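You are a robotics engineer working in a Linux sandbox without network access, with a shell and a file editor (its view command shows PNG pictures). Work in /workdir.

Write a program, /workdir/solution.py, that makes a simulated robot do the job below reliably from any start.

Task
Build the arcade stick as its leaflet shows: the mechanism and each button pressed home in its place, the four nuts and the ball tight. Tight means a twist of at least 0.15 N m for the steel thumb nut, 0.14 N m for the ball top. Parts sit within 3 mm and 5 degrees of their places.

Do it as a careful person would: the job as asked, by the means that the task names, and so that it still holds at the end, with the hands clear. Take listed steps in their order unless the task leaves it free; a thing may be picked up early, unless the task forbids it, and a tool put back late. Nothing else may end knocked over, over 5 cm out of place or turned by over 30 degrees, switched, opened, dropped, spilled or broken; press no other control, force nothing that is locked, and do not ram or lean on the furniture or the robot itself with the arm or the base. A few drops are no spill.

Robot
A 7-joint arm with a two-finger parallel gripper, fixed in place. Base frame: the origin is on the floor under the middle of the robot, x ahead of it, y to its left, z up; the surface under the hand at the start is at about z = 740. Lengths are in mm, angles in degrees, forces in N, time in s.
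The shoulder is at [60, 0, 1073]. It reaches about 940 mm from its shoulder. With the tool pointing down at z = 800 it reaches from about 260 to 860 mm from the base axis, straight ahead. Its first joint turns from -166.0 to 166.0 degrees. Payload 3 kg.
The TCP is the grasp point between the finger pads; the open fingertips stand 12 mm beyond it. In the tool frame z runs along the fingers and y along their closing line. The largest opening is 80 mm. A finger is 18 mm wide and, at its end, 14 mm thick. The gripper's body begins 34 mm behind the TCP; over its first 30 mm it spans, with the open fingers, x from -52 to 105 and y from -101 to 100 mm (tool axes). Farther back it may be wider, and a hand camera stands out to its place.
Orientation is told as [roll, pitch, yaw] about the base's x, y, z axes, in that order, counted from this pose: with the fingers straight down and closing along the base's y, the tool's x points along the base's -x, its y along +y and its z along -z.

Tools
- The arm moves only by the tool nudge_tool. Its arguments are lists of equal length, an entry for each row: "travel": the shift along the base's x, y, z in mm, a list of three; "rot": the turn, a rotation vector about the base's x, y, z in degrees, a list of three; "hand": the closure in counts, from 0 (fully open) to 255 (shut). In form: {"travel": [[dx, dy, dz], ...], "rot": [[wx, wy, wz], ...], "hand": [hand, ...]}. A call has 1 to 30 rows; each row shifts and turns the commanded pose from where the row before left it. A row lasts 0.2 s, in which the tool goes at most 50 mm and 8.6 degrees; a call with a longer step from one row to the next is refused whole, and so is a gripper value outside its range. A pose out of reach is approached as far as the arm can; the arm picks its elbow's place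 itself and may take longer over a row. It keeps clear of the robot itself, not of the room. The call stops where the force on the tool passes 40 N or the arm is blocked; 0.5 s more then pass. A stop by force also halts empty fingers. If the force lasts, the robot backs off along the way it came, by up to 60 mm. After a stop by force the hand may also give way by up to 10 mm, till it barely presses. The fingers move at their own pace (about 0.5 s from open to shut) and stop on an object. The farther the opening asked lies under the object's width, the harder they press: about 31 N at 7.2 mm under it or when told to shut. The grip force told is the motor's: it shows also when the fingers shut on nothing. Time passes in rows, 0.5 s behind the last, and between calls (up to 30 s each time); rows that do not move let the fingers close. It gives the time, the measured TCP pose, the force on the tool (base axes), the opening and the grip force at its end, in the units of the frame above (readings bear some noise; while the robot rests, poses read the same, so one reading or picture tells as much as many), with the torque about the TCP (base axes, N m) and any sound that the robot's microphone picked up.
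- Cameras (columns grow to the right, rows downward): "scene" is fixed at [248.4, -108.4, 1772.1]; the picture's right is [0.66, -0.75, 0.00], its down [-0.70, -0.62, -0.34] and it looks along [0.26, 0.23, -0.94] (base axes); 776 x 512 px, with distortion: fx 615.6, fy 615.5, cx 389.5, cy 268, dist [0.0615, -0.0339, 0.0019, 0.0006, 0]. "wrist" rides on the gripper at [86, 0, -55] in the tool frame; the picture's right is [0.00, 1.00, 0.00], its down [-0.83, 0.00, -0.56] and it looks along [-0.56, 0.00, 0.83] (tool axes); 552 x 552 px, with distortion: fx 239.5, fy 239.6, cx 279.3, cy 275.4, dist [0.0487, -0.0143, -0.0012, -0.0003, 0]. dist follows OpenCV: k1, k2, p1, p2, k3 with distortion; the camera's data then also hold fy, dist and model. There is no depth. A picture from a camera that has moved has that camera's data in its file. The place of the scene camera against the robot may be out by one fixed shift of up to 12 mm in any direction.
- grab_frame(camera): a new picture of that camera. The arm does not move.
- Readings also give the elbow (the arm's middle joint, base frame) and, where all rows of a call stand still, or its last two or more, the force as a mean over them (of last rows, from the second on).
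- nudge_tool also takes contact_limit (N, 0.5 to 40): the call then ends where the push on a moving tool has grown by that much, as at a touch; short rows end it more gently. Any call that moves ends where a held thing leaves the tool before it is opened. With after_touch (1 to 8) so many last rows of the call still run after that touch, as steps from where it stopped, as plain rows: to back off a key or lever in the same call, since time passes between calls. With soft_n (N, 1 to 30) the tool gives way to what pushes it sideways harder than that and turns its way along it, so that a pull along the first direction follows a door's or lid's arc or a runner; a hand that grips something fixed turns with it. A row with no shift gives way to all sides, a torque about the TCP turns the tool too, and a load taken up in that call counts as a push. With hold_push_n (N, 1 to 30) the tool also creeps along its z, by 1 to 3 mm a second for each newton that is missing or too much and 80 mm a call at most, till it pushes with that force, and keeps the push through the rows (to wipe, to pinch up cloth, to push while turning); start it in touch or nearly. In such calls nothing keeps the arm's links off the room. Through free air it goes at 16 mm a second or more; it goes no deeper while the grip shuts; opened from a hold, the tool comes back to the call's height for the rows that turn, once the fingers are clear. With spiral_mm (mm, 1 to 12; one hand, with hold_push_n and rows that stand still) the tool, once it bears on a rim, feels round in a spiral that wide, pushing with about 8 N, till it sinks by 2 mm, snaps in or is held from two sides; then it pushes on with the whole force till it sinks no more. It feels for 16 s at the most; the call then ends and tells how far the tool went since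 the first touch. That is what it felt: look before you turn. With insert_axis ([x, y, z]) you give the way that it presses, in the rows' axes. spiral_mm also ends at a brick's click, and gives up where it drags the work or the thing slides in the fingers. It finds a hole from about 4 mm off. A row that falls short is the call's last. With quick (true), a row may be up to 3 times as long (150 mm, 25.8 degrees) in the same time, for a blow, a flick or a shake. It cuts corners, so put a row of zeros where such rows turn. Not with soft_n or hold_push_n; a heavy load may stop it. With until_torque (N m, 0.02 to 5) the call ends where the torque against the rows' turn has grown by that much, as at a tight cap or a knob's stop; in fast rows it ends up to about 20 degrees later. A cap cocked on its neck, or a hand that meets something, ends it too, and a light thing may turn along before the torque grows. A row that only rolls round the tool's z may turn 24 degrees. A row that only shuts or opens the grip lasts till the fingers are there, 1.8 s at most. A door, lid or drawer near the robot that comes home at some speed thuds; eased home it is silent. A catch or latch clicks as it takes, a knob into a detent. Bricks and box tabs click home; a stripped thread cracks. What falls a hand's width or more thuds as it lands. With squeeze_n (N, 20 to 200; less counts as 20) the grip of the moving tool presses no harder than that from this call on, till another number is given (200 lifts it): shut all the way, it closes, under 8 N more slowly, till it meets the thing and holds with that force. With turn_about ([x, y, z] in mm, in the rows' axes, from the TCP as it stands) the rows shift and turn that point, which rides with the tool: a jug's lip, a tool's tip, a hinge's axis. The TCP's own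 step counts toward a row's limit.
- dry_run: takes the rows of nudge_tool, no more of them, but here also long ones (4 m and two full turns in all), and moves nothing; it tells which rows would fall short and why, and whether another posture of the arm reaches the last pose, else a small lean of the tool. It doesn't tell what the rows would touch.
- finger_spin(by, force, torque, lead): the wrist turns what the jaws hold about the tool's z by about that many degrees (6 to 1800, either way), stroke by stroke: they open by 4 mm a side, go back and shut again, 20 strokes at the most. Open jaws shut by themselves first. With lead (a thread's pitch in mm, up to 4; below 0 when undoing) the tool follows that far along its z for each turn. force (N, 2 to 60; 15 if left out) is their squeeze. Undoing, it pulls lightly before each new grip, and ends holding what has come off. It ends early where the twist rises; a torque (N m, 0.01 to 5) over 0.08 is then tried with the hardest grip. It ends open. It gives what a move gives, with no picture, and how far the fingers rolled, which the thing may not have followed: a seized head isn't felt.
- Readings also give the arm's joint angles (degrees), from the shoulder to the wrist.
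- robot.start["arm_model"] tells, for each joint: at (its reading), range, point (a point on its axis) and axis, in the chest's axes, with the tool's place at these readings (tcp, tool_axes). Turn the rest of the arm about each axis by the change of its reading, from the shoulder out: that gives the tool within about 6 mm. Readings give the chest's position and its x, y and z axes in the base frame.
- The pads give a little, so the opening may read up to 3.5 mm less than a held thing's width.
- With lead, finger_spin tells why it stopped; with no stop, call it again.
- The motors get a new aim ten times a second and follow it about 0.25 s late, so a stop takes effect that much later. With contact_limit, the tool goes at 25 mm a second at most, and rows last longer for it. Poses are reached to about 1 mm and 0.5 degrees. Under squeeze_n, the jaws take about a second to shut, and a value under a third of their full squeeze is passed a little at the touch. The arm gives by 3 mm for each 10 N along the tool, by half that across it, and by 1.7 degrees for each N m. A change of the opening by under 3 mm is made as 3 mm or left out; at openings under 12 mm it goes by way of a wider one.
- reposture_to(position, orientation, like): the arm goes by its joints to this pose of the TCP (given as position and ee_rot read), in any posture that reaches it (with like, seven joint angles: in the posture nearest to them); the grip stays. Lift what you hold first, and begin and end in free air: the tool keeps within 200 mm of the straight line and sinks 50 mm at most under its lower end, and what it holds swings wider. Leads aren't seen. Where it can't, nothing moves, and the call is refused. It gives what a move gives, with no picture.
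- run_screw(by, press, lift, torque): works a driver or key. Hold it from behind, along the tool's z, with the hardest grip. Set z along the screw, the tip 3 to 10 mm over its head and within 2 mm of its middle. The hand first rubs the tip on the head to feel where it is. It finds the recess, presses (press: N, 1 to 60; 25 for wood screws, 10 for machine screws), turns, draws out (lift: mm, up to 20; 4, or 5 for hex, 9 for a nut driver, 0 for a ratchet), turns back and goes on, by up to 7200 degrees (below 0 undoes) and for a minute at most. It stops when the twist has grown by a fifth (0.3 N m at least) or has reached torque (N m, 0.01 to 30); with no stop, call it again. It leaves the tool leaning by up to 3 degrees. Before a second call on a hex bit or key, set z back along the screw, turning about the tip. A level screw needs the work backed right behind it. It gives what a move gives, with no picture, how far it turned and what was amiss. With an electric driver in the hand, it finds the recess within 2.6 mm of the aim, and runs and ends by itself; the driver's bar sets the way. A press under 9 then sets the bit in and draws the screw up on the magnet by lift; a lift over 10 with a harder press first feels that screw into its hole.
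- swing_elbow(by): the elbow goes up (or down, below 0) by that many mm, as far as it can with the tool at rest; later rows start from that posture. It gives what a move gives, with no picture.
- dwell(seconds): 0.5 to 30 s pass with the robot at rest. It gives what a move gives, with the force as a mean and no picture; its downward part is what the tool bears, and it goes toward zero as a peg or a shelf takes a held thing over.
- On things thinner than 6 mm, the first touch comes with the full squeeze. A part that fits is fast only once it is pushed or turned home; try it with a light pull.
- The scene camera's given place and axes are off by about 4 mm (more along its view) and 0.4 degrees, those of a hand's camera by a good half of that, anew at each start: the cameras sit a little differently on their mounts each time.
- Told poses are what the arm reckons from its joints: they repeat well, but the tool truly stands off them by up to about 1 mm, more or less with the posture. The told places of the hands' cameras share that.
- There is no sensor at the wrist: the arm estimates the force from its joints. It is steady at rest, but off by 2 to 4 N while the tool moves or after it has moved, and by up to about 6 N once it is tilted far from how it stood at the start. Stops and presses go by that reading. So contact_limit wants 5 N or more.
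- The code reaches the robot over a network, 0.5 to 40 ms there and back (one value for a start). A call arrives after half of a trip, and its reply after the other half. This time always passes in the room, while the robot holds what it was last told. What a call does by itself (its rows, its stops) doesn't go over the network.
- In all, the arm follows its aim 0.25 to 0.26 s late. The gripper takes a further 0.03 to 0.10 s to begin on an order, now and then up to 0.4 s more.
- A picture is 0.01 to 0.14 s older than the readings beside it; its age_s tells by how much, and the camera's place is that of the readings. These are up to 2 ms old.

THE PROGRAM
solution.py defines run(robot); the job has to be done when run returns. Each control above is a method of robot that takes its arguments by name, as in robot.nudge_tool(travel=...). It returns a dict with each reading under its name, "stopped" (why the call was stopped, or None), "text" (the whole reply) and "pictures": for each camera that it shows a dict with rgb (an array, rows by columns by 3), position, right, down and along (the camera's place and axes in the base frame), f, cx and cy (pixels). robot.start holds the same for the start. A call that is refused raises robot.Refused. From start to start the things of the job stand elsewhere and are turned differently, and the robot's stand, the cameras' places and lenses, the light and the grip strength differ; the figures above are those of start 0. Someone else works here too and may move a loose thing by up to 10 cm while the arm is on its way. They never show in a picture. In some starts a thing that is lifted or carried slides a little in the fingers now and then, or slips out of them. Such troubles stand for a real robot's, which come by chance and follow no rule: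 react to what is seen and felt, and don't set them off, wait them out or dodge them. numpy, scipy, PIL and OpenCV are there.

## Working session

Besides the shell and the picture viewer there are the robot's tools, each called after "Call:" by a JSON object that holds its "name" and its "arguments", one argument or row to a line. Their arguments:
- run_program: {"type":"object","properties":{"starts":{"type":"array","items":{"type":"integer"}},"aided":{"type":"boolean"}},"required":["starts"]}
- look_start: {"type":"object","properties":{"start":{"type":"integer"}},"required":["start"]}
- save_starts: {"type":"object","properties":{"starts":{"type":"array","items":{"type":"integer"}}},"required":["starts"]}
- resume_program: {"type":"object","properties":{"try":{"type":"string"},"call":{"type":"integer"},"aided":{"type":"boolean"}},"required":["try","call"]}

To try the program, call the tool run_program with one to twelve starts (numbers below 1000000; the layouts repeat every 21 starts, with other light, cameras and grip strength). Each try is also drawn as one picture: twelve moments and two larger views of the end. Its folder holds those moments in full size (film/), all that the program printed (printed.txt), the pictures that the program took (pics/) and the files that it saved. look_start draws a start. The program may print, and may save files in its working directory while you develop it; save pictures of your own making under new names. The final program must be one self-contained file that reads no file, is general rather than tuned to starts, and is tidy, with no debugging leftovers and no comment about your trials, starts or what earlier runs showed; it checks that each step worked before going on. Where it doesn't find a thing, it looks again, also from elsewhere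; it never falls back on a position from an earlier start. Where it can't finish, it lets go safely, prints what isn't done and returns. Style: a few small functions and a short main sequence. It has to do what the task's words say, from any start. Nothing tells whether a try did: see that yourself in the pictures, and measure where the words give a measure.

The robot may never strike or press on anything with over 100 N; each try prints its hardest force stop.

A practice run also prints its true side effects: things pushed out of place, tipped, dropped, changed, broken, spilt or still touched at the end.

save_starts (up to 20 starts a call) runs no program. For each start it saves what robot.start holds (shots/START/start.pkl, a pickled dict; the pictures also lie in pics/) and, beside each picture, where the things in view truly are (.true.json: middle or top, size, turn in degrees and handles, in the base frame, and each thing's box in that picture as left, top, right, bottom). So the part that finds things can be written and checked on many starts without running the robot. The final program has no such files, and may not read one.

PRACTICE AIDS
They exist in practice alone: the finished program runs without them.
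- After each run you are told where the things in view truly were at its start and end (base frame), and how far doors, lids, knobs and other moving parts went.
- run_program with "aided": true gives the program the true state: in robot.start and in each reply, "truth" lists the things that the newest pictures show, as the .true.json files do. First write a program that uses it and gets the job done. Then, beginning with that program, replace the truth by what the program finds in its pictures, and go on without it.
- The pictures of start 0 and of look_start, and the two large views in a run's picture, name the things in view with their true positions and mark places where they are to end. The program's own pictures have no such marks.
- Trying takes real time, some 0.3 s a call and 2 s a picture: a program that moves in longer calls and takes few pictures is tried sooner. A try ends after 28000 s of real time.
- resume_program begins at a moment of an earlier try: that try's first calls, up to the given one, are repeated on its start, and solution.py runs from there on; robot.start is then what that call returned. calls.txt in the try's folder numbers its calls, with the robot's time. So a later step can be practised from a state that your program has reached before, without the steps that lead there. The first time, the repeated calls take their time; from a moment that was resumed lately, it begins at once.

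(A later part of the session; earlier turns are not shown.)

```bash
cd /workdir; cat dev/src/50_bench.py dev/src/60_finding.py
```

```text
Thing = namedtuple("Thing", "part place")


class Bench:
    """The arm at the kit, with what it knows of the parts: loose, in the hand, built in, and still wanted."""

    def __init__(self, robot):
        self.robot, self.arm, self.mount = robot, Arm(robot), np.zeros(6)
        self.loose, self.held, self.built, self.wanted = [], None, [], [step.part for step in STEPS]
        self.leaflet = block(-20, 254, 280, 100, 310, lean=0.45)     # all the room it may take, till it is measured
        self.taken_at = None    # the pose at which the held part was gripped
        self.placed = []        # the part that was let go at its seat, till it is known to be home
        self.shunned = []       # the poses at which something went wrong
        self.astray = []        # pairs of a part and a point near which it may have fallen
        self.mistaken = []      # the things that a close look did not bear out

    def look(self, frame=Place([0, 0, 0])):
        picture, tool = self.robot.grab_frame(camera="wrist")["pictures"]["wrist"], tool_place(self.arm.pose)
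        return View(picture, self.arm.table @ frame, self.mount, (frame.inverse() @ tool, self.arm.width))

    def structure(self):
        return FIXTURES + [self.leaflet] + [b for thing in self.built + self.placed for b in thing.part.blocks(thing.place)]

    def floors(self):
        return GROUND + [thing.part.blocks(thing.place)[0] for thing in self.built if thing.part is PANEL]

    def ground(self, points, margin=0.0):
        floors = np.array(self.floors())
        return np.where(beside(np.atleast_2d(points), floors) < margin, floors[:, 4:5], 0).max(0)

    def obstacles(self, without=None):
        return self.structure() + [b for thing in self.loose if thing is not without for b in thing.part.blocks(thing.place)]

    def clearance(self, pose, width, blocks, load=None):
        """The room that the hand, its fingers and its load have at this pose, even if the load swings down."""
        tool = tool_place(pose)
        places = [tool @ load.place, (tool @ load.place).tilted_to(0, tool.point)] if load else []
        return gaps(np.vstack([tool.at(HAND), tool.at(finger_points(width)), *[p.at(load.part.body) for p in places]]), blocks).min()

    def mishaps_near(self, pose):
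        return sum(np.linalg.norm((pose - other)[:2]) < 25 and np.abs(wrap(pose - other)[3:]).max() < 20 for other in self.shunned)

    def reaches(self, pose):
        room, wrist = self.arm.reach(self.arm.unwound(pose))
        return room > 3 and gaps(wrist[None], GROUND + self.obstacles())[0] > 75

    def free_above(self, pose, room):
        """The lowest pose over this one that leaves the hand and its load so much room."""
        blocks = GROUND + self.obstacles()
        poses = (raised(pose, rise) for rise in range(0, 300, 5))
        return next((p for p in poses if self.clearance(p, self.arm.width, blocks, self.held) > room), raised(pose, 300))

    def crossing(self, *poses):
        """The poses, raised to the least height at which the hand gets along them."""
        blocks = GROUND + self.obstacles() + [STRAYS] * int(np.linalg.norm((poses[-1] - poses[0])[:2]) > 40)
        way = np.vstack([np.linspace(a, b, int(max(np.linalg.norm((b - a)[:2]) / 15, np.abs(b - a)[3:].max() / 8)) + 2)
                         for a, b in zip(poses, poses[1:])])
        height = way[:, 2].max()
        for pose in way:
            while self.clearance(raised(pose, height - pose[2]), self.arm.width, blocks, self.held) < 10 and height < 500:
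                height += 8
        return [raised(pose, height - pose[2]) for pose in poses]

    def turn_towards(self, goal):
        """Takes the hand, upright, over the goal if it reaches there; swivels it to the goal's yaw and the usual posture."""
        arm, start = self.arm, self.arm.pose
        spot = next((pose[:3] for pose in (goal, start) if np.abs(pose[3:5]).max() < 5
                     or self.reaches(pose_at(pose[:3] + 60 * UP, arm.easy_yaw(pose)))), None)
        if spot is None:
            return
        before, after = (pose_at(spot, arm.easy_yaw(spot) + np.clip(pose[5] - arm.easy_yaw(pose), -158, 158))
                         for pose in (start, goal))
        swivel = abs(after[5] - before[5]) > 50
        above_start, before, after = self.crossing(start, before if swivel else after, after)
        self.go(above_start, before)
        angle, stray = arm.drift(after)
        if angle > 12:
            log('   stray', round(stray)) if stray > 10 else None
            if stray > 3:
                self.go(self.free_above(arm.pose, 10 + 1.5 * stray))
            arm.swivel(raised(after, arm.pose[2] - after[2]))

    def travel(self, goal):
        """Up, across and down to the goal, no higher than the things in the way demand."""
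        arm, goal = self.arm, self.arm.unwound(goal)
        if np.linalg.norm((goal - arm.pose)[:2]) > 40 or np.abs(goal - arm.pose)[3:].max() > 20:
            self.turn_towards(goal)
        self.go(*self.crossing(arm.pose, goal), goal)
        if not arm.is_at(goal):
            arm.settle(goal)
        if not arm.is_at(goal):
            self.shunned.append(goal)
            raise OutOfReach("a pose was out of reach")

    def go(self, *poses):
        if np.abs(np.array(poses) - self.arm.pose).max() > 1 and not self.arm.move(*poses):
            raise Failed(f"a move was stopped: {self.arm.reply['stopped']}")

    def viewpoint(self, point, yaw, height):
        """A free pose above the point, drawn towards the robot where the arm is too short; None if there is none."""
        blocks, inward = GROUND + self.obstacles(), unit((self.arm.table.inverse().point - point) * [1, 1, 0])
        for pull in (0, 25, 50, 75, 100, 130):
            for rise in (0, 15, 30, 45, 60, 80):
                pose = pose_at(point + pull * inward + (height + rise) * UP, yaw)
                if self.clearance(pose, 80, blocks) > 12:
                    break
            if self.reaches(pose) and self.clearance(pose, 80, blocks) > 12:
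                return pose
        return None

    def look_from(self, poses):
        views = []
        for pose in poses:
            if pose is not None:
                with suppress(OutOfReach):
                    self.travel(pose)
                views.append(self.look())
        return views

    def look_round(self, point, height, without=None, turns=(0, 180), skew=0.0, back=0.0):
        """Pictures of a point from several sides, with as little as possible in the way. The hand may stand back."""
        blocks, options = self.obstacles(without), []
        middle = self.arm.easy_yaw(point) - 45 + skew
        for offset in (-90, -60, -120, -30, -150, 0):
            poses = [self.viewpoint(point - back * heading(yaw), yaw, height) for yaw in np.add(turns, middle + offset)]
            lines = [stations(point, tool_place(pose).at([86, 0, -55]), 8.0) for pose in poses if pose is not None]
            options.append((sum(100 + min(12, gaps(line[2:], blocks).min()) for line in lines), poses))
            if options[-1][0] >= 112 * len(turns):
                break
        poses = [self.arm.unwound(pose) for pose in max(options, key=lambda option: option[0])[1] if pose is not None]
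        poses.sort(key=lambda pose: pose[5] * np.sign(middle - self.arm.pose[5] + 1e-6))
        if not poses:
            raise OutOfReach("there is no place from which to look")
        return self.look_from(poses)

    def lay_frame(self, place):
        self.arm.origin, self.arm.angle = self.arm.table.at(place.point * [1, 1, 0]), self.arm.angle + place.yaw


def glimpse_kit(bench):
    """Lays the frame roughly on the kit, as the scene camera shows it; moves the arm aside if that fails."""
    arm = bench.arm
    for swing in (0, -40, 80, -120):
        pose = arm.pose
        arm.move(*[np.r_[turn(angle * UP) @ pose[:3], pose[3:] + [0, 0, angle]] for angle in np.linspace(0, swing, 4)[1:]])
        views = [View(bench.robot.grab_frame(camera="scene")["pictures"]["scene"], arm.table), bench.look()]
        place, = search(KIT, views[:1], [Place([250, 0, 0], axes) for axes in attitudes(0, 8)], 800, 32)
        place, = search(KIT, views, [Place(place.point, turn((place.yaw + a) * UP)) for a in range(-8, 9)], 48, 6)
        if rough_match(KIT, views, place, np.zeros((1, 3)), 1)[0] > 0.25:
            return bench.lay_frame(place)
    raise Failed("the kit is not to be seen")


def fit_mount(views, height):
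    """The case's place, its match, and the camera's mount; starts from a guess of how high the case seems to stand."""
    for view in views:
        view.set_mount(np.zeros(6))
    seen = np.array([search(CASE, [view], [Place(height * UP)], 18, 1.5)[0].point for view in views])
    place = Place(seen.mean(0) * [1, 1, 0])
    mount = np.r_[np.mean([(place.point - point) @ view.camera.axes for point, view in zip(seen, views)], axis=0), 0, 0, 0]
    for reach in (3.0, 2.0, 1.2, 1.0, 1.0):
        for view in views:
            view.set_mount(mount)
        place, match, change = fit(CASE, views, place, (5, 5, 0, 0, 0, 2, 3, 3, 3, 0.5, 0.5, 0.5), (reach,))
        mount = mount + change
    return place, match, mount


def measure_leaflet(bench, views, case):
    """Notes where the leaflet stands, which leans back behind the case."""
    place, = search(LEAFLET, views, [case @ Place([-20, 170, 0], turn([64, 0, 0]))], 90, 4)
    place, match, _ = fit(LEAFLET, views, place, (4, 4, 0, 0, 0, 1.5), (5.0, 3.0, 2.0, 1.2))
    place = case.inverse() @ place
    log('leaflet', round(match, 2), place.point, round(place.yaw, 1))
    if match > 0.55:
        bench.leaflet = block(*(place.point + 96 * heading(place.yaw + 90))[:2], 213, 100, 310, place.yaw, lean=0.45)


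def measure_kit(bench):
    """Lays the frame exactly on the case, and learns from the case's rim how the hand's camera sits."""
    for yaw in (90, 30, 150):
        views = bench.look_from([bench.viewpoint(np.zeros(3), yaw, 250)])
        place, = search(CASE, views, [Place([0, 0, 0], turn(angle * UP)) for angle in range(-8, 9)], 72, 4)
        place, match, _ = fit(CASE, views, place, (9, 9, 0, 0, 0, 3))
        if match > 0.5:
            bench.lay_frame(place)
            break
    else:
        raise Failed("the case is not to be seen")
    yaws = bench.arm.easy_yaw(np.zeros(3)) // 90 * 90 + np.array([-90, 0, 90, 180])
    views = bench.look_from([bench.viewpoint(np.zeros(3), yaw, 125 if yaw % 180 else 195) for yaw in yaws])
    place, match, mount = max((fit_mount(views, height) for height in range(-9, 10, 3)), key=lambda result: result[1])
    log('mount match', round(match, 2))
    if match < 0.6:
        raise Failed("the case could not be measured")
    bench.mount = mount
    measure_leaflet(bench, views, place)
    bench.lay_frame(place)


def follow_case(bench, shape, place):
    """Shifts the frame after the case, which creeps as it is worked on, by a look at something fixed to it."""
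    radius = np.hypot(*shape.edges[:, :2].T).max()
    views = bench.look_round(place.at(UP * shape.edges[:, 2].mean()), 45 + 0.6 * radius)
    seen, = search(shape, views, [Place(rise * UP) @ place for rise in (-1, 0, 1)], 8, 0.8)
    seen, match, _ = fit(shape, views, seen, (1.5, 1.5, 1, 0, 0, 0.7 * (radius > 50)))
    log('  follow', round(match, 2), seen.point - place.point, round(wrap(seen.yaw - place.yaw), 2))
    if match > 0.68:
        bench.lay_frame(seen @ place.inverse())


def showing(bench, views, point, count=3):
    """The nearest of the views that show the point."""
    blocks = bench.structure()
    views = [view for view in views if view.free[view.cells(view.project(point))]
             and gaps(stations(point, view.camera.point, 6.0)[2:], blocks).min() > 0]
    return sorted(views, key=lambda view: np.linalg.norm(view.camera.point - point))[:count]


def colour_map(bench, views, part, covers):
    """The table from above, at the part's height: its points, how far they show the part's colour, and which of
    them are seen at all. The covers, and what they hide, are left out."""
    x, y = np.meshgrid(np.arange(-540, 640, 3.0), np.arange(FRONT, 330, 3.0))
    points = np.c_[x.ravel(), y.ravel(), x.ravel()]
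    points[:, 2] = np.maximum(bench.ground(points), part.perch or 0) + min(0.55 * part.height, 30)
    shades = [SHADES.index(colour) for colour in [part.colour] + ["jet"] * (part.colour == "black")]     # jet shows on dark ground
    total, weights = 0.0, 1e-12
    for view in views:
        cells, rays = view.cells(view.project(points)), view.camera.point - points
        weight = view.free[cells] / np.square(rays).sum(1) ** 1.5
        weight *= points[:, 1] - rays[:, 1] * points[:, 2] / rays[:, 2] > FRONT
        for cover in covers:
            for height in (MAT, cover[4]):
                weight *= beside(points + rays * (height - points[:, 2:]) / rays[:, 2:], [cover])[0] > 2
        total, weights = total + weight * view.shades[cells][:, shades].mean(1), weights + weight
    known = (weights > 1e-9) & (beside(points, [bench.leaflet])[0] > 8)
    return points.reshape(*x.shape, 3), np.float32(known * total / weights).reshape(x.shape), np.float32(known).reshape(x.shape)


def blobs(bench, views, part, covers):
    """The points at which there is a patch of the part's colour and size, the clearest first."""
    points, shade, known = colour_map(bench, views, part, covers)
    size = np.clip(0.5 * part.radius, 6, 60 if part is PANEL else 14) / 3
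    inner, outer = (cv2.GaussianBlur(shade, (0, 0), blur) / (cv2.GaussianBlur(known, (0, 0), blur) + 0.2)
                    for blur in (size, 2.2 * size))
    response = inner - outer
    peaks = (response == cv2.dilate(response, np.ones((9, 9)))) & (response > 0.03)
    return (point for point in points[peaks][np.argsort(-response[peaks])] if showing(bench, views, point))


def flat_votes(view, centre, ways):
    """For each way that the ball's flat may face: how far the dents in the ball's outline speak for it."""
    towards, near = unit(view.camera.point - centre), 17.5 / np.linalg.norm(view.camera.point - centre)
    outward = turn(np.arange(0, 360, 5)[:, None] * towards) @ unit(np.cross(towards, [1, 0, 0]))
    tangents, outward = np.cross(towards, outward), np.sqrt(1 - near ** 2) * outward + near * towards
    found, normals, clearness = view.find_edges(centre + 17.5 * outward, tangents, 2.5)
    whole, inside = view.project(centre + 17.5 * outward), view.project(centre + 16.5 * outward)
    dent = np.nan_to_num(clearness) * ((found - whole) * normals).sum(1) / ((inside - whole) * normals).sum(1)
    closeness = np.maximum(ways @ outward.T, 0.1)
    nearest = closeness.max(1, keepdims=True)
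    cut = np.maximum(0, 17.5 - 17.5 * np.cos(np.maximum(0, 0.483 - np.arccos(nearest))) * nearest / closeness)
    return (cut * (2 * np.clip(dent - np.median(dent), -0.3, 2.5) - cut)).sum(1)


def hole_votes(view, centre, ways):
    """For each way that the ball's flat may face: how far a dark hole in a red rim speaks for it."""
    aside = unit(np.cross(ways, [0.6, 0.8, 0]))
    rim = np.array([x * aside + y * np.cross(ways, aside) for x, y, _ in map(heading, range(0, 360, 45))])
    hole, around = (view.cells(view.project(centre + 15.5 * ways + offset)) for offset in (0, 6 * rim))
    shade = view.image[hole][:, 0] / (np.median(view.image[around][..., 0], axis=0) + 1)
    facing = ways @ unit(view.camera.point - centre) > 0.35
    return facing * view.free[around].min(0) * 15 * np.clip(4 - 5.5 * shade, -0.5, 1.5)


def turned_ball(views, place, lift):
    """The ball's place, turned by its hole or its flat. It stands 2 mm lower on the flat than in any other way,
    so the less lift it shows, the more it takes to believe that it is not upright."""
    ways = np.array([turn(137.508 * k * UP) @ [np.sqrt(1 - z * z), 0, z] for k, z in enumerate(np.linspace(-0.84, 1, 1850))])
    centres = [fit(BALL.shape, [view], place, (2, 2, 2), (2.0, 1.0))[0].at([0, 0, 15.5]) for view in views]
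    votes = sum(flat_votes(view, centre, ways) + hole_votes(view, centre, ways) for view, centre in zip(views, centres))
    best = votes.max()
    log('   ball votes', round(best, 1), round(lift, 1))
    axis = -unit(ways[votes >= best - 0.1 * abs(best)].mean(0)) if best > 24 - 14 * lift else UP
    return Place(place.at([0, 0, 15.5]) - 15.5 * axis, Rotation.align_vectors(axis, UP)[0].as_matrix())


def supports(bench, part, point):
    """The heights on which a part may rest there."""
    return {bench.ground(point, margin)[0] for margin in (-8, 8)} | ({part.perch} - {None})


def hover(bench, part, place):
    """How far the part's lowest point is over the nearest height on which it may rest; below 0 where it is under it."""
    lowest = place.at(part.body)[:, 2].min()
    return min((lowest - height for height in supports(bench, part, place.at(part.middle))), key=abs)


def judged(bench, part, views, place, slack):
    """The part fitted to the pictures from a rough place, and how well it then matches them and the ground."""
    place, match, _ = fit(part.shape, views, place, slack)
    unlikely = 0.04 * np.clip(abs(hover(bench, part, place) - 0.5) - 1, 0, 1.5)
    return Thing(part, place), (2 * match + stands_out(part.shape, views, place)) / 3 - unlikely


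def locate(bench, part, views, point, span, guesses=()):
    """The likeliest ways in which a part rests with its middle near the point, with their matches; the best first."""
    places = [part.resting(axes, point, height) for axes in part.rests for height in supports(bench, part, point)]
    step, fits = max(2.0, span / 7), []
    places = search(part.shape, views, [*places, *guesses], span, step, None)
    best_by_tilt = {round(place.tilt / 20): place for place in places[::-1]}
    for place in dict.fromkeys([*places[:3], *best_by_tilt.values()]):
        if step > 3:
            turned = [place.moved(np.r_[0, 0, 0, 0, 0, angle], place.at(part.middle)) for angle in (-6, -3, 0, 3, 6)]
            place, = search(part.shape, views, turned, 1.5 * step, step / 4)
        fits.append(judged(bench, part, views, place, (4, 4, 1.5, 2, 2, 4)))
    return sorted(fits, key=lambda result: -result[1])


def propped(bench, thing, views):
    """The thing at any height and tilt near its own, as where it has fallen on something, and its match."""
    part, place = thing
    for step in (12, 12, 6, 3):
        turns = np.array(list(product((-step, 0, step), repeat=3))) * min(1, 55 / part.radius)
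        turned = [place.moved(np.r_[0, 0, 0, vector], place.at(part.middle)) for vector in turns]
        place, = search(part.shape, views, turned, step, step / 4, along=(0, 1, 2))
    thing, match = judged(bench, part, views, place, (3, 3, 3, 4, 4, 4))
    return thing, match - 0.04      # with so much freedom, anything matches a little better


def tumbled(bench, part, views, point):
    """The part as it may have come to rest near the point after a fall, leaning any way, and its match."""
    angle, step = min(20, 1100 / part.radius), np.clip(part.radius / 7, 3, 8)
    leans = [np.eye(3)] + [turn(share * angle * heading(side)) for share in (1, 2) for side in range(0, 360, 60 // share)]
    places = [part.resting(lean @ axes, point, height) for lean in leans for axes in part.rests[::len(part.rests) // 30 + 1]
              for height in supports(bench, part, point)]
    guesses = search(part.shape, views, places, 6 * step, step, 5)
    return max((propped(bench, Thing(part, place), views) for place in guesses), key=lambda result: result[1])


def overlap(one, other):
    """Whether two things would take up the same room."""
    return any(beside(a.place.at([a.part.middle]), b.part.blocks(b.place)).min() < 3 for a, b in ((one, other), (other, one)))


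def has_room(bench, thing):
    """Whether the thing is neither a picture on the leaflet nor one of the parts that are built in."""
    return (gaps(thing.place.at([thing.part.middle]), [bench.leaflet])[0] > 0
            and not any(overlap(thing, other) for other in bench.built if not other.part.yaws))


def candidates(bench, views, part, covers, leads):
    """Where the part may lie, with the matches: at so many patches of its colour, and where it has gone astray."""
    patches = list(islice(blobs(bench, views, part, covers), leads))
    astray = [point for other, point in bench.astray if other is part and showing(bench, views, point)]
    found = [locate(bench, part, showing(bench, views, point), point, 8 + 0.45 * part.radius)[0] for point in patches]
    found += [tumbled(bench, part, showing(bench, views, point), point) for point in astray + patches[:5 * bool(astray)]]
    return [(thing, match - 0.05 * sum(other.part is part and overlap(thing, other) for other in bench.mistaken))
            for thing, match in found]


def sort_out(bench, views, parts, covers, leads):
    """Finds the parts in the views, following up so many false leads. Where several would fit in one place,
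    they are dealt out so that they match best as a whole."""
    colours = Counter(part.colour for part in parts + [thing.part for thing in bench.built])
    found = [result for part in dict.fromkeys(parts) for result in candidates(bench, views, part, covers, colours[part.colour] + leads)]
    found.sort(key=lambda result: -result[1])
    FOUND.extend(found)
    gains, picks = np.zeros((len(parts), len(found))), {}
    for (thing, match), (row, part) in product(found, enumerate(parts)):
        if part is thing.part and match > 0.64 and has_room(bench, thing):
            spot = next(i for i, (other, _) in enumerate(found) if overlap(thing, other))
            if (row, spot) not in picks:
                picks[row, spot], gains[row, spot] = thing, match - 0.64
    return [picks[pair] for pair in zip(*linear_sum_assignment(-gains)) if pair in picks]


def stock_in(bench, views, closely):
    """The wanted parts in the views. Unless it is looking closely, it passes over the open case and the loose panel."""
    panels = sort_out(bench, views, [part for part in bench.wanted if part is PANEL], [block(0, 0, 130, 85, RIM)], 3)
    covers = [block(0, 0, 130, 85, RIM), *[PANEL.blocks(thing.place)[0] for thing in panels]] if PANEL in bench.wanted else []
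    others = [part for part in bench.wanted if part is not PANEL]
    return panels + sort_out(bench, views, others, [] if closely else covers, 12 if closely else 3)


def take_stock(bench, closely=False):
    """Looks the table over for all parts that are still wanted; from more sides, and closer, if some don't show."""
    views = [view for x, y in ((-290, -50), (0, -30), (330, 0)) for view in bench.look_round(np.array([x, y, 80.0]), 150)]
    bench.loose = stock_in(bench, views, False)
    log('stock', len(bench.loose), 'missing', [p.name for p in Counter(bench.wanted) - Counter(t.part for t in bench.loose)])
    if closely or len(bench.loose) < len(bench.wanted):
        for x, y in ((430, -110), (400, 110), (140, 70), (-140, 70), (-380, 80), (-380, -130), (-120, -130), (150, -130)):
            with suppress(OutOfReach):
                views += bench.look_round(np.array([x, y, 50.0]), 130, skew=40)
        bench.loose = stock_in(bench, views, True)
        log('stock2', len(bench.loose), 'missing', [p.name for p in Counter(bench.wanted) - Counter(t.part for t in bench.loose)])


def rested(bench, thing, views):
    """The thing at the tilt and height at which it must be if it lies freely, where it shows about those."""
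    part, place = thing
    tilt = min({Place([0, 0, 0], axes).tilt for axes in part.rests}, key=lambda rest: abs(rest - place.tilt))
    if part is BALL:
        place = turned_ball(views, place, hover(bench, part, place.tilted_to(0, place.at([0, 0, 15.5]))))
    elif abs(tilt - place.tilt) < (2 if part.yaws else 6):
        place = fit(part.shape, views, place.tilted_to(tilt, place.at(part.middle)), (2, 2, 2, 0, 0, 3), (1.2, 1.0))[0]
    gap = hover(bench, part, place)
    if abs(gap) < 2.5:
        place = Place(-gap * UP) @ place
    if part.reversible and place.tilt > 120:
        place = place @ Place(part.height * UP, turn([180, 0, 0]))
    return Thing(part, place)


def examine(bench, thing, doubt):
    """The loose thing as it shows from close by, or None. With more doubt, it is seen from other sides."""
    part, point = thing.part, thing.place.at(thing.part.middle)
    if part is BALL:
        bench.arm.open(60)
        views = bench.look_round(point, 35, thing, (0, 90, 180, 270), skew=15 * doubt, back=44)
    else:
        views = bench.look_round(point, 58 + 0.55 * part.radius, thing, skew=15 * doubt)
    fits = locate(bench, part, views, point, 12, [thing.place])
    seen, match = fits[0]
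    if match < part.sure + 0.1:
        seen, match = max([fits[0], *[propped(bench, other, views) for other, _ in fits[:3]]], key=lambda result: result[1])
    log('  examine', part.name, round(fits[0][1], 2), round(match, 2), len(views), show(seen.place), seen.place.at(part.middle) - point)
    rival = {BALL: BUTTONS["red"], BUTTONS["red"]: BALL}.get(part)
    if match < part.sure - 0.04 * doubt or rival in bench.wanted and locate(bench, rival, views, point, 12)[0][1] > match:
        bench.mistaken.append(thing)
        return None
    seen = rested(bench, seen, views)
    bench.loose = [seen if other is thing else other for other in bench.loose]
    return seen
```

```bash
cd /workdir; cat dev/src/70_handling.py
```

```text
# square: the fingers close squarely on the part, and roll it by the skew as they do; straight: it can go to its seat so.
Grip = namedtuple("Grip", "pose opening square straight skew cost", defaults=[False, False, 0.0, 0.0])
LEANS = (0, 12, -12, 24, -24, 36, -32)


def grip_point(thing):
    return thing.place.at(thing.part.grip if thing.place.tilt < 25 else [0, 0, thing.part.waist or 0])


def square_grips(thing, spare):
    part, place = thing
    axis, upright = place.axes[:, 2], place.tilt < 25
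    pitches = (0,) if part.waist is None else LEANS if upright else range(-32, 61, 4)
    if 25 <= place.tilt <= 155:
        turns, yaws = [roll * axis for roll in (0, -8, 8, -16, 16)], bearing(axis) + np.array([0, 180])
    else:
        turns = [np.degrees(np.cross(UP, axis)) * np.sign(axis[2])]
        yaws = place.yaw + np.array(part.yaws) if part.yaws else range(0, 360, 15)
    for vector, yaw, pitch in product(turns, yaws, pitches):
        pose = tool_pose(Place(grip_point(thing), turn(vector)) @ tool_place(pose_at([0, 0, 0], yaw, pitch)))
        for skew in (0, pose[3]) if place.tilt > 4 and len(turns) == 1 else (0,):
            yield Grip(pose - [0, 0, 0, skew, 0, 0], part.width + spare, True, upright and not pitch, skew, 0.2 * abs(skew))


def rough_grips(thing):
    """Grips from any side and off the middle, good enough to move a part out into the open."""
    part, place = thing
    crown = np.r_[place.at(part.middle)[:2], place.at(part.body)[:, 2].max() - 7]
    points = [grip_point(thing), place.at([0, 0, 18]) + 10 * UP if part is MECHANISM else crown] * bool(part.waist)
    for point, yaw, pitch, (aside, roll) in product(points, range(0, 360, 15), LEANS, ((0, 0), (6, 0), (-6, 0), (0, 12), (0, -12))):
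        tool = tool_place(pose_at(point, yaw, pitch, roll)) @ Place([aside, 0, 0])
        x, y, _ = (tool.inverse() @ place).at(part.body).T
        low, high = np.percentile(y[np.abs(x) < 12], [0, 100])
        if high - low < 62:
            yield Grip(tool_pose(tool @ Place([0, (low + high) / 2, 0])), high - low + 7, cost=abs(aside + roll))


def with_room(bench, thing, grips):
    """Those of the grips that leave the fingers and the hand room, each raised clear of the ground."""
    part, others = thing.part, bench.obstacles(thing)
    blocks, top = bench.floors() + others + part.blocks(thing.place), thing.place.at(part.body)[:, 2].max()
    for grip in grips:
        fingers = tool_place(grip.pose).at(np.vstack([finger_points(grip.opening), finger_points(min(grip.opening, part.width))]))
        rise = max(0.0, (bench.ground(fingers, 2.5) - fingers[:, 2]).max() + min(2.0, part.height - 2))
        pose = raised(grip.pose, rise)
        if rise < 10.5 and pose[2] < top + 10.5:
            room = min(gaps(fingers + rise * UP, others).min(), gaps(tool_place(pose).at(HAND), blocks).min() - 2.5)
            if room > 1.5:
                yield grip._replace(pose=pose, cost=grip.cost + 0.5 * rise - 0.5 * min(room, 12))


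def landings(held):
    """The ways to set the held part down on level ground at the origin: cost, the part's tilt, the tool's pose.
    Upright is best; an upturned part gets there by way of its side."""
    part, place = held
    lean = np.degrees(np.arctan2(-place.axes[0, 2], -place.axes[2, 2]))
    options, fingers = [], finger_points(part.width + 8)
    if abs(place.axes[1, 2]) > 0.15 or part.waist is None:
        return []
    for tilt, cost in ((0, 0), (part.leeway, 15), (part.lying, 60), (part.lying + 12, 70), (part.lying + 24, 80), (180, 130)):
        for pitch in {wrap(tilt - lean), wrap(-tilt - lean)}:
            tool = tool_place(pose_at([0, 0, 0], 0, pitch))
            if part.yaws and 0 < tilt < 180:
                axes = (tool @ place).axes
                tool = Place([0, 0, 0], turn(((bearing(axes[2]) + 45) % 90 - 45) * axes[:, 2])) @ tool
            height = -(tool @ place).at(part.body)[:, 2].min()
            hand = min(tool.at(fingers)[:, 2].min() - 1, tool.at(HAND)[:, 2].min() - 5) + height
            if -45 < pitch < 88 and hand > -12:
                options.append((cost + 5 * max(0, -hand) - 0.3 * min(hand, 10), tilt,
                                raised(tool_pose(tool), height + max(0, -hand))))
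    return sorted(options, key=lambda option: option[0])


def choose_grip(bench, thing):
    """The best grip on the thing, or None. Where it is tight, the fingers open less, or take it anyhow."""
    options, best = [], None
    for tier, grips in enumerate((square_grips(thing, thing.part.spare), square_grips(thing, 6), rough_grips(thing))):
        for grip in with_room(bench, thing, grips):
            held = Thing(thing.part, tool_place(grip.pose).inverse() @ thing.place)
            cost = -100 if grip.straight else min([option[0] for option in landings(held)], default=150)
            cost += np.abs([*grip.pose[3:5], wrap(grip.pose[5] - bench.arm.easy_yaw(grip.pose))]) @ [0.3, 0.03, 0.01]
            options.append(grip._replace(cost=grip.cost + cost + 20 * tier + 35 * bench.mishaps_near(grip.pose)))
        best = next((grip for grip in sorted(options, key=lambda grip: grip.cost)
                     if bench.reaches(grip.pose) and bench.reaches(raised(grip.pose, 70))), None)
        if best and not bench.mishaps_near(best.pose):
            break
    return best


def next_thing(bench, part):
    """The loose part of this kind that is easiest to take; if none can be taken, a part that is in its way."""
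    def distance(thing, point):
        return np.linalg.norm(grip_point(thing) - point)

    things = [thing for thing in bench.loose if thing.part is part]
    costs = [grip.cost + 0.05 * distance(thing, bench.arm.pose[:3]) if (grip := choose_grip(bench, thing)) else np.inf
             for thing in things]
    if min(costs) == np.inf:
        pairs = [(distance(other, grip_point(thing)), other) for thing in things for other in bench.loose
                 if other.part.waist and other is not thing]
        for gap, other in sorted(pairs, key=lambda pair: pair[0]):
            if gap < 110 and choose_grip(bench, other):
                return other
    return things[np.argmin(costs)]


def poise(bench, pose, opening):
    """Opens the fingers and brings them over the pose."""
    bench.arm.open(opening, squeeze_n=200)
    above = bench.free_above(pose, 10)
    bench.travel(above)
    bench.arm.settle(bench.arm.unwound(above), 0.6)


def close_in(bench, pose):
    """Lowers the open fingers round a part."""
    arm = bench.arm
    pose = np.r_[pose[:5], arm.pose[5] + wrap(pose[5] - arm.pose[5])]
    if arm.move(pose, step=3.5, contact_limit=8):
        arm.settle(pose)
    if not arm.is_at(pose):
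        bench.shunned.append(pose)
        raise Failed("the fingers did not get round the part")


def take(bench, thing, grip):
    """Grips the thing, if it is still there, and lifts it a little."""
    arm, part = bench.arm, thing.part
    poise(bench, grip.pose, grip.opening)
    views = showing(bench, [bench.look()], thing.place.at(part.middle) - 0.25 * part.height * UP)
    match = fit(part.shape, views, thing.place, (2, 2, 0, 0, 0, 2))[1]
    log('   poised', round(match, 2), len(views))
    if views and match < 0.3:
        bench.shunned.append(grip.pose)
        raise Failed(f"the {part.name} is no longer there")
    close_in(bench, grip.pose)
    to_tool, width = tool_place(arm.pose + [0, 0, 0, grip.skew, 0, 0]).inverse(), arm.shut(part.squeeze)
    if not (-5 < width - part.width < 2 if grip.square else width > 0.45 * part.width):
        bench.shunned.append(grip.pose)
        raise Failed(f"the fingers missed the {part.name}")
    bench.held = Thing(part, Place([0, -to_tool.at(grip_point(thing))[1] * grip.square, 0]) @ to_tool @ thing.place)
    bench.loose, bench.taken_at = [other for other in bench.loose if other is not thing], arm.pose
    if not arm.shift(16 * UP, step=4.0, contact_limit=15):
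        bench.shunned.append(grip.pose)
        bench.loose.append(release(bench) if still_held(bench) else thing)
        raise Failed(f"the {part.name} did not come up")


def still_held(bench):
    arm, held = bench.arm, bench.held
    return held is not None and arm.width > 0.45 * held.part.width and "left the tool" not in (arm.reply["stopped"] or "")


def check_held(bench):
    if not still_held(bench):
        raise Failed(f"the {bench.held.part.name} has slipped out")


def has_slid(bench):
    """Looks whether the part has slid or swung in the fingers, and notes where it sits now if so."""
    check_held(bench)
    (part, place), views = bench.held, [bench.look(tool_place(bench.arm.pose))]
    unmoved = fit(part.shape, views, place, (0.5, 0.3, 0.5, 0.3, 1, 1), (1.2, 1.0))[1]
    swing = 120 if part is MECHANISM else 18
    swung = [Place([0, 0, 0], turn([0, angle, 0])) @ place for angle in range(-swing, swing + 1, 6)]
    fits = [fit(part.shape, views, guess, (1.5, 0.5, 1.5, 1, 3, 2), (2.0, 1.2, 1.0))
            for guess in [place, *search(part.shape, views, swung, 12, 1.5, 3, along=(0, 2))]]
    fits = [(seen, match, np.linalg.norm(seen.at(part.body) - place.at(part.body), axis=1).mean()) for seen, match, _ in fits]
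    seen, match, way = max(fits, key=lambda result: result[1] - 0.008 * min(result[2], 12))
    slid = way > 2.5 and match > max(unmoved + 0.15, part.sure)
    note_held(bench, f'held {unmoved:.2f} {"SLID" * int(slid)}', match, place, seen)
    if slid:
        bench.held = Thing(part, seen)
    return slid


def pose_for(held, seat, near):
    """The tool's pose, next to the one given, that has the held part at the seat."""
    if not held.part.yaws:
        axes = tool_axes(near) @ held.place.axes
        seat = Place(seat.point, Rotation.align_vectors(seat.axes[:, 2], axes[:, 2])[0].as_matrix() @ axes)
    pose = tool_pose(seat @ held.place.inverse())
    return np.r_[pose[:5], near[5] + wrap(pose[5] - near[5])]


def lower(bench, pose, beyond, touch=6):
    """Goes down till the load touches, but no farther than so much beyond the pose; gives the height over the pose."""
    arm = bench.arm
    arm.shift((pose[2] - beyond - arm.pose[2]) * UP, step=1.5, contact_limit=touch)
    check_held(bench)
    return arm.pose[2] - pose[2]


def release(bench):
    """Opens the fingers and lifts them clear; gives the thing as it was left."""
    arm, (part, place) = bench.arm, bench.held
    thing, bench.held = Thing(part, tool_place(arm.pose) @ place), None
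    arm.open(arm.width + 10, squeeze_n=200)
    arm.shift((thing.place.at(part.body)[:, 2].max() + 22 - arm.pose[2]) * UP, step=6.0)
    return thing


def next_grip(part, place):
    """The grip for which a part that is set down must leave room."""
    if 25 <= place.tilt <= 155:
        return pose_at(place.at([0, 0, part.waist]), bearing(place.axes[:, 2]) + 180, -24)
    return pose_at(place.at(part.grip if place.tilt < 25 else [0, 0, part.waist]), place.yaw if part.yaws else 90)


def free_spot(bench, landing):
    """The landing pose, shifted and turned to where the mat has room for the held part."""
    part, blocks = bench.held.part, bench.obstacles()
    spots = np.array([(x, y, MAT) for x in range(-380, 400, 20) for y in range(-170, -110, 10)], float)
    spare = np.minimum(beside(spots, blocks).min(0) - part.radius, -beside(spots, GROUND[1:2])[0] - 0.6 * part.radius + 12)
    cost = 0.02 * np.linalg.norm(spots - bench.arm.pose[:3], axis=1) - np.minimum(spare, 35)
    for spot in spots[np.argsort(cost)][np.sort(cost) < 0][:60]:
        options = []
        for yaw in range(0, 360, 15):
            pose = landing + [*spot, 0, 0, yaw]
            pose[:2] += spot[:2] - (tool_place(pose) @ bench.held.place).at(part.middle)[:2]
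            poses = [pose, next_grip(part, tool_place(pose) @ bench.held.place)]
            room = min(bench.clearance(p, part.width + part.spare, blocks, load) for p, load in zip(poses, (bench.held, None)))
            if room > 10 and not bench.mishaps_near(pose) and all(bench.reaches(p) for p in (*poses, raised(pose, 80))):
                options.append((min(room, 25) + min(bench.arm.reach(bench.arm.unwound(pose))[0], 25), pose))
        if options:
            return max(options, key=lambda option: option[0])[1]
    return None


def resting_pose(bench):
    """The pose that has the held part on the mat, as nearly upright as the grip allows; else, back where it lay."""
    part, place = bench.held
    as_it_lay = bench.taken_at * [0, 0, 0, 1, 1, 0]
    as_it_lay[2] = -(tool_place(as_it_lay) @ place).at(part.body)[:, 2].min()
    for landing in [option[2] for option in landings(bench.held)] + [as_it_lay] * bool(part.waist):
        pose = free_spot(bench, landing)
        if pose is not None:
            return pose
    return bench.taken_at


def set_down(bench):
    arm = bench.arm
    for _ in range(3):
        pose = resting_pose(bench)
        log('   set down', round((tool_place(pose) @ bench.held.place).tilt), pose)
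        bench.travel(bench.free_above(pose, 15))
        if not has_slid(bench):
            break
    pose = np.r_[arm.pose[:2], pose[2], arm.pose[3:]]
    height = lower(bench, pose, min(15, bench.clearance(pose, arm.width, bench.floors()) - 1))
    log('   touch', round(height, 1))
    if height > 12:
        bench.shunned.append(pose)
        raise Failed("something lies where the part was to be set down")
    bench.loose.append(release(bench))


def find(bench, part):
    """The next thing to take on the way to having this part, measured from close by."""
    for doubt in range(4):
        if any(thing.part is part for thing in bench.loose):
            thing = examine(bench, next_thing(bench, part), doubt)
            if thing:
                return thing
        if doubt < 3:
            take_stock(bench, closely=doubt > 0)
    raise Failed(f"no {part.name} was found")


def fetch(bench, part):
    """Ends with the part in the hand, upright and taken straight from above."""
    for _ in range(8):
        thing = find(bench, part)
        grip = choose_grip(bench, thing)
        log('  take', thing.part.name, show(thing.place), grip and (grip.pose, round(grip.opening), round(grip.cost)))
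        if grip:
            take(bench, thing, grip)
            if grip.straight and thing.part is part:
                return
            set_down(bench)
        elif next_thing(bench, part) is thing:
            break
    raise Failed(f"there is no way to take the {part.name} upright")
```

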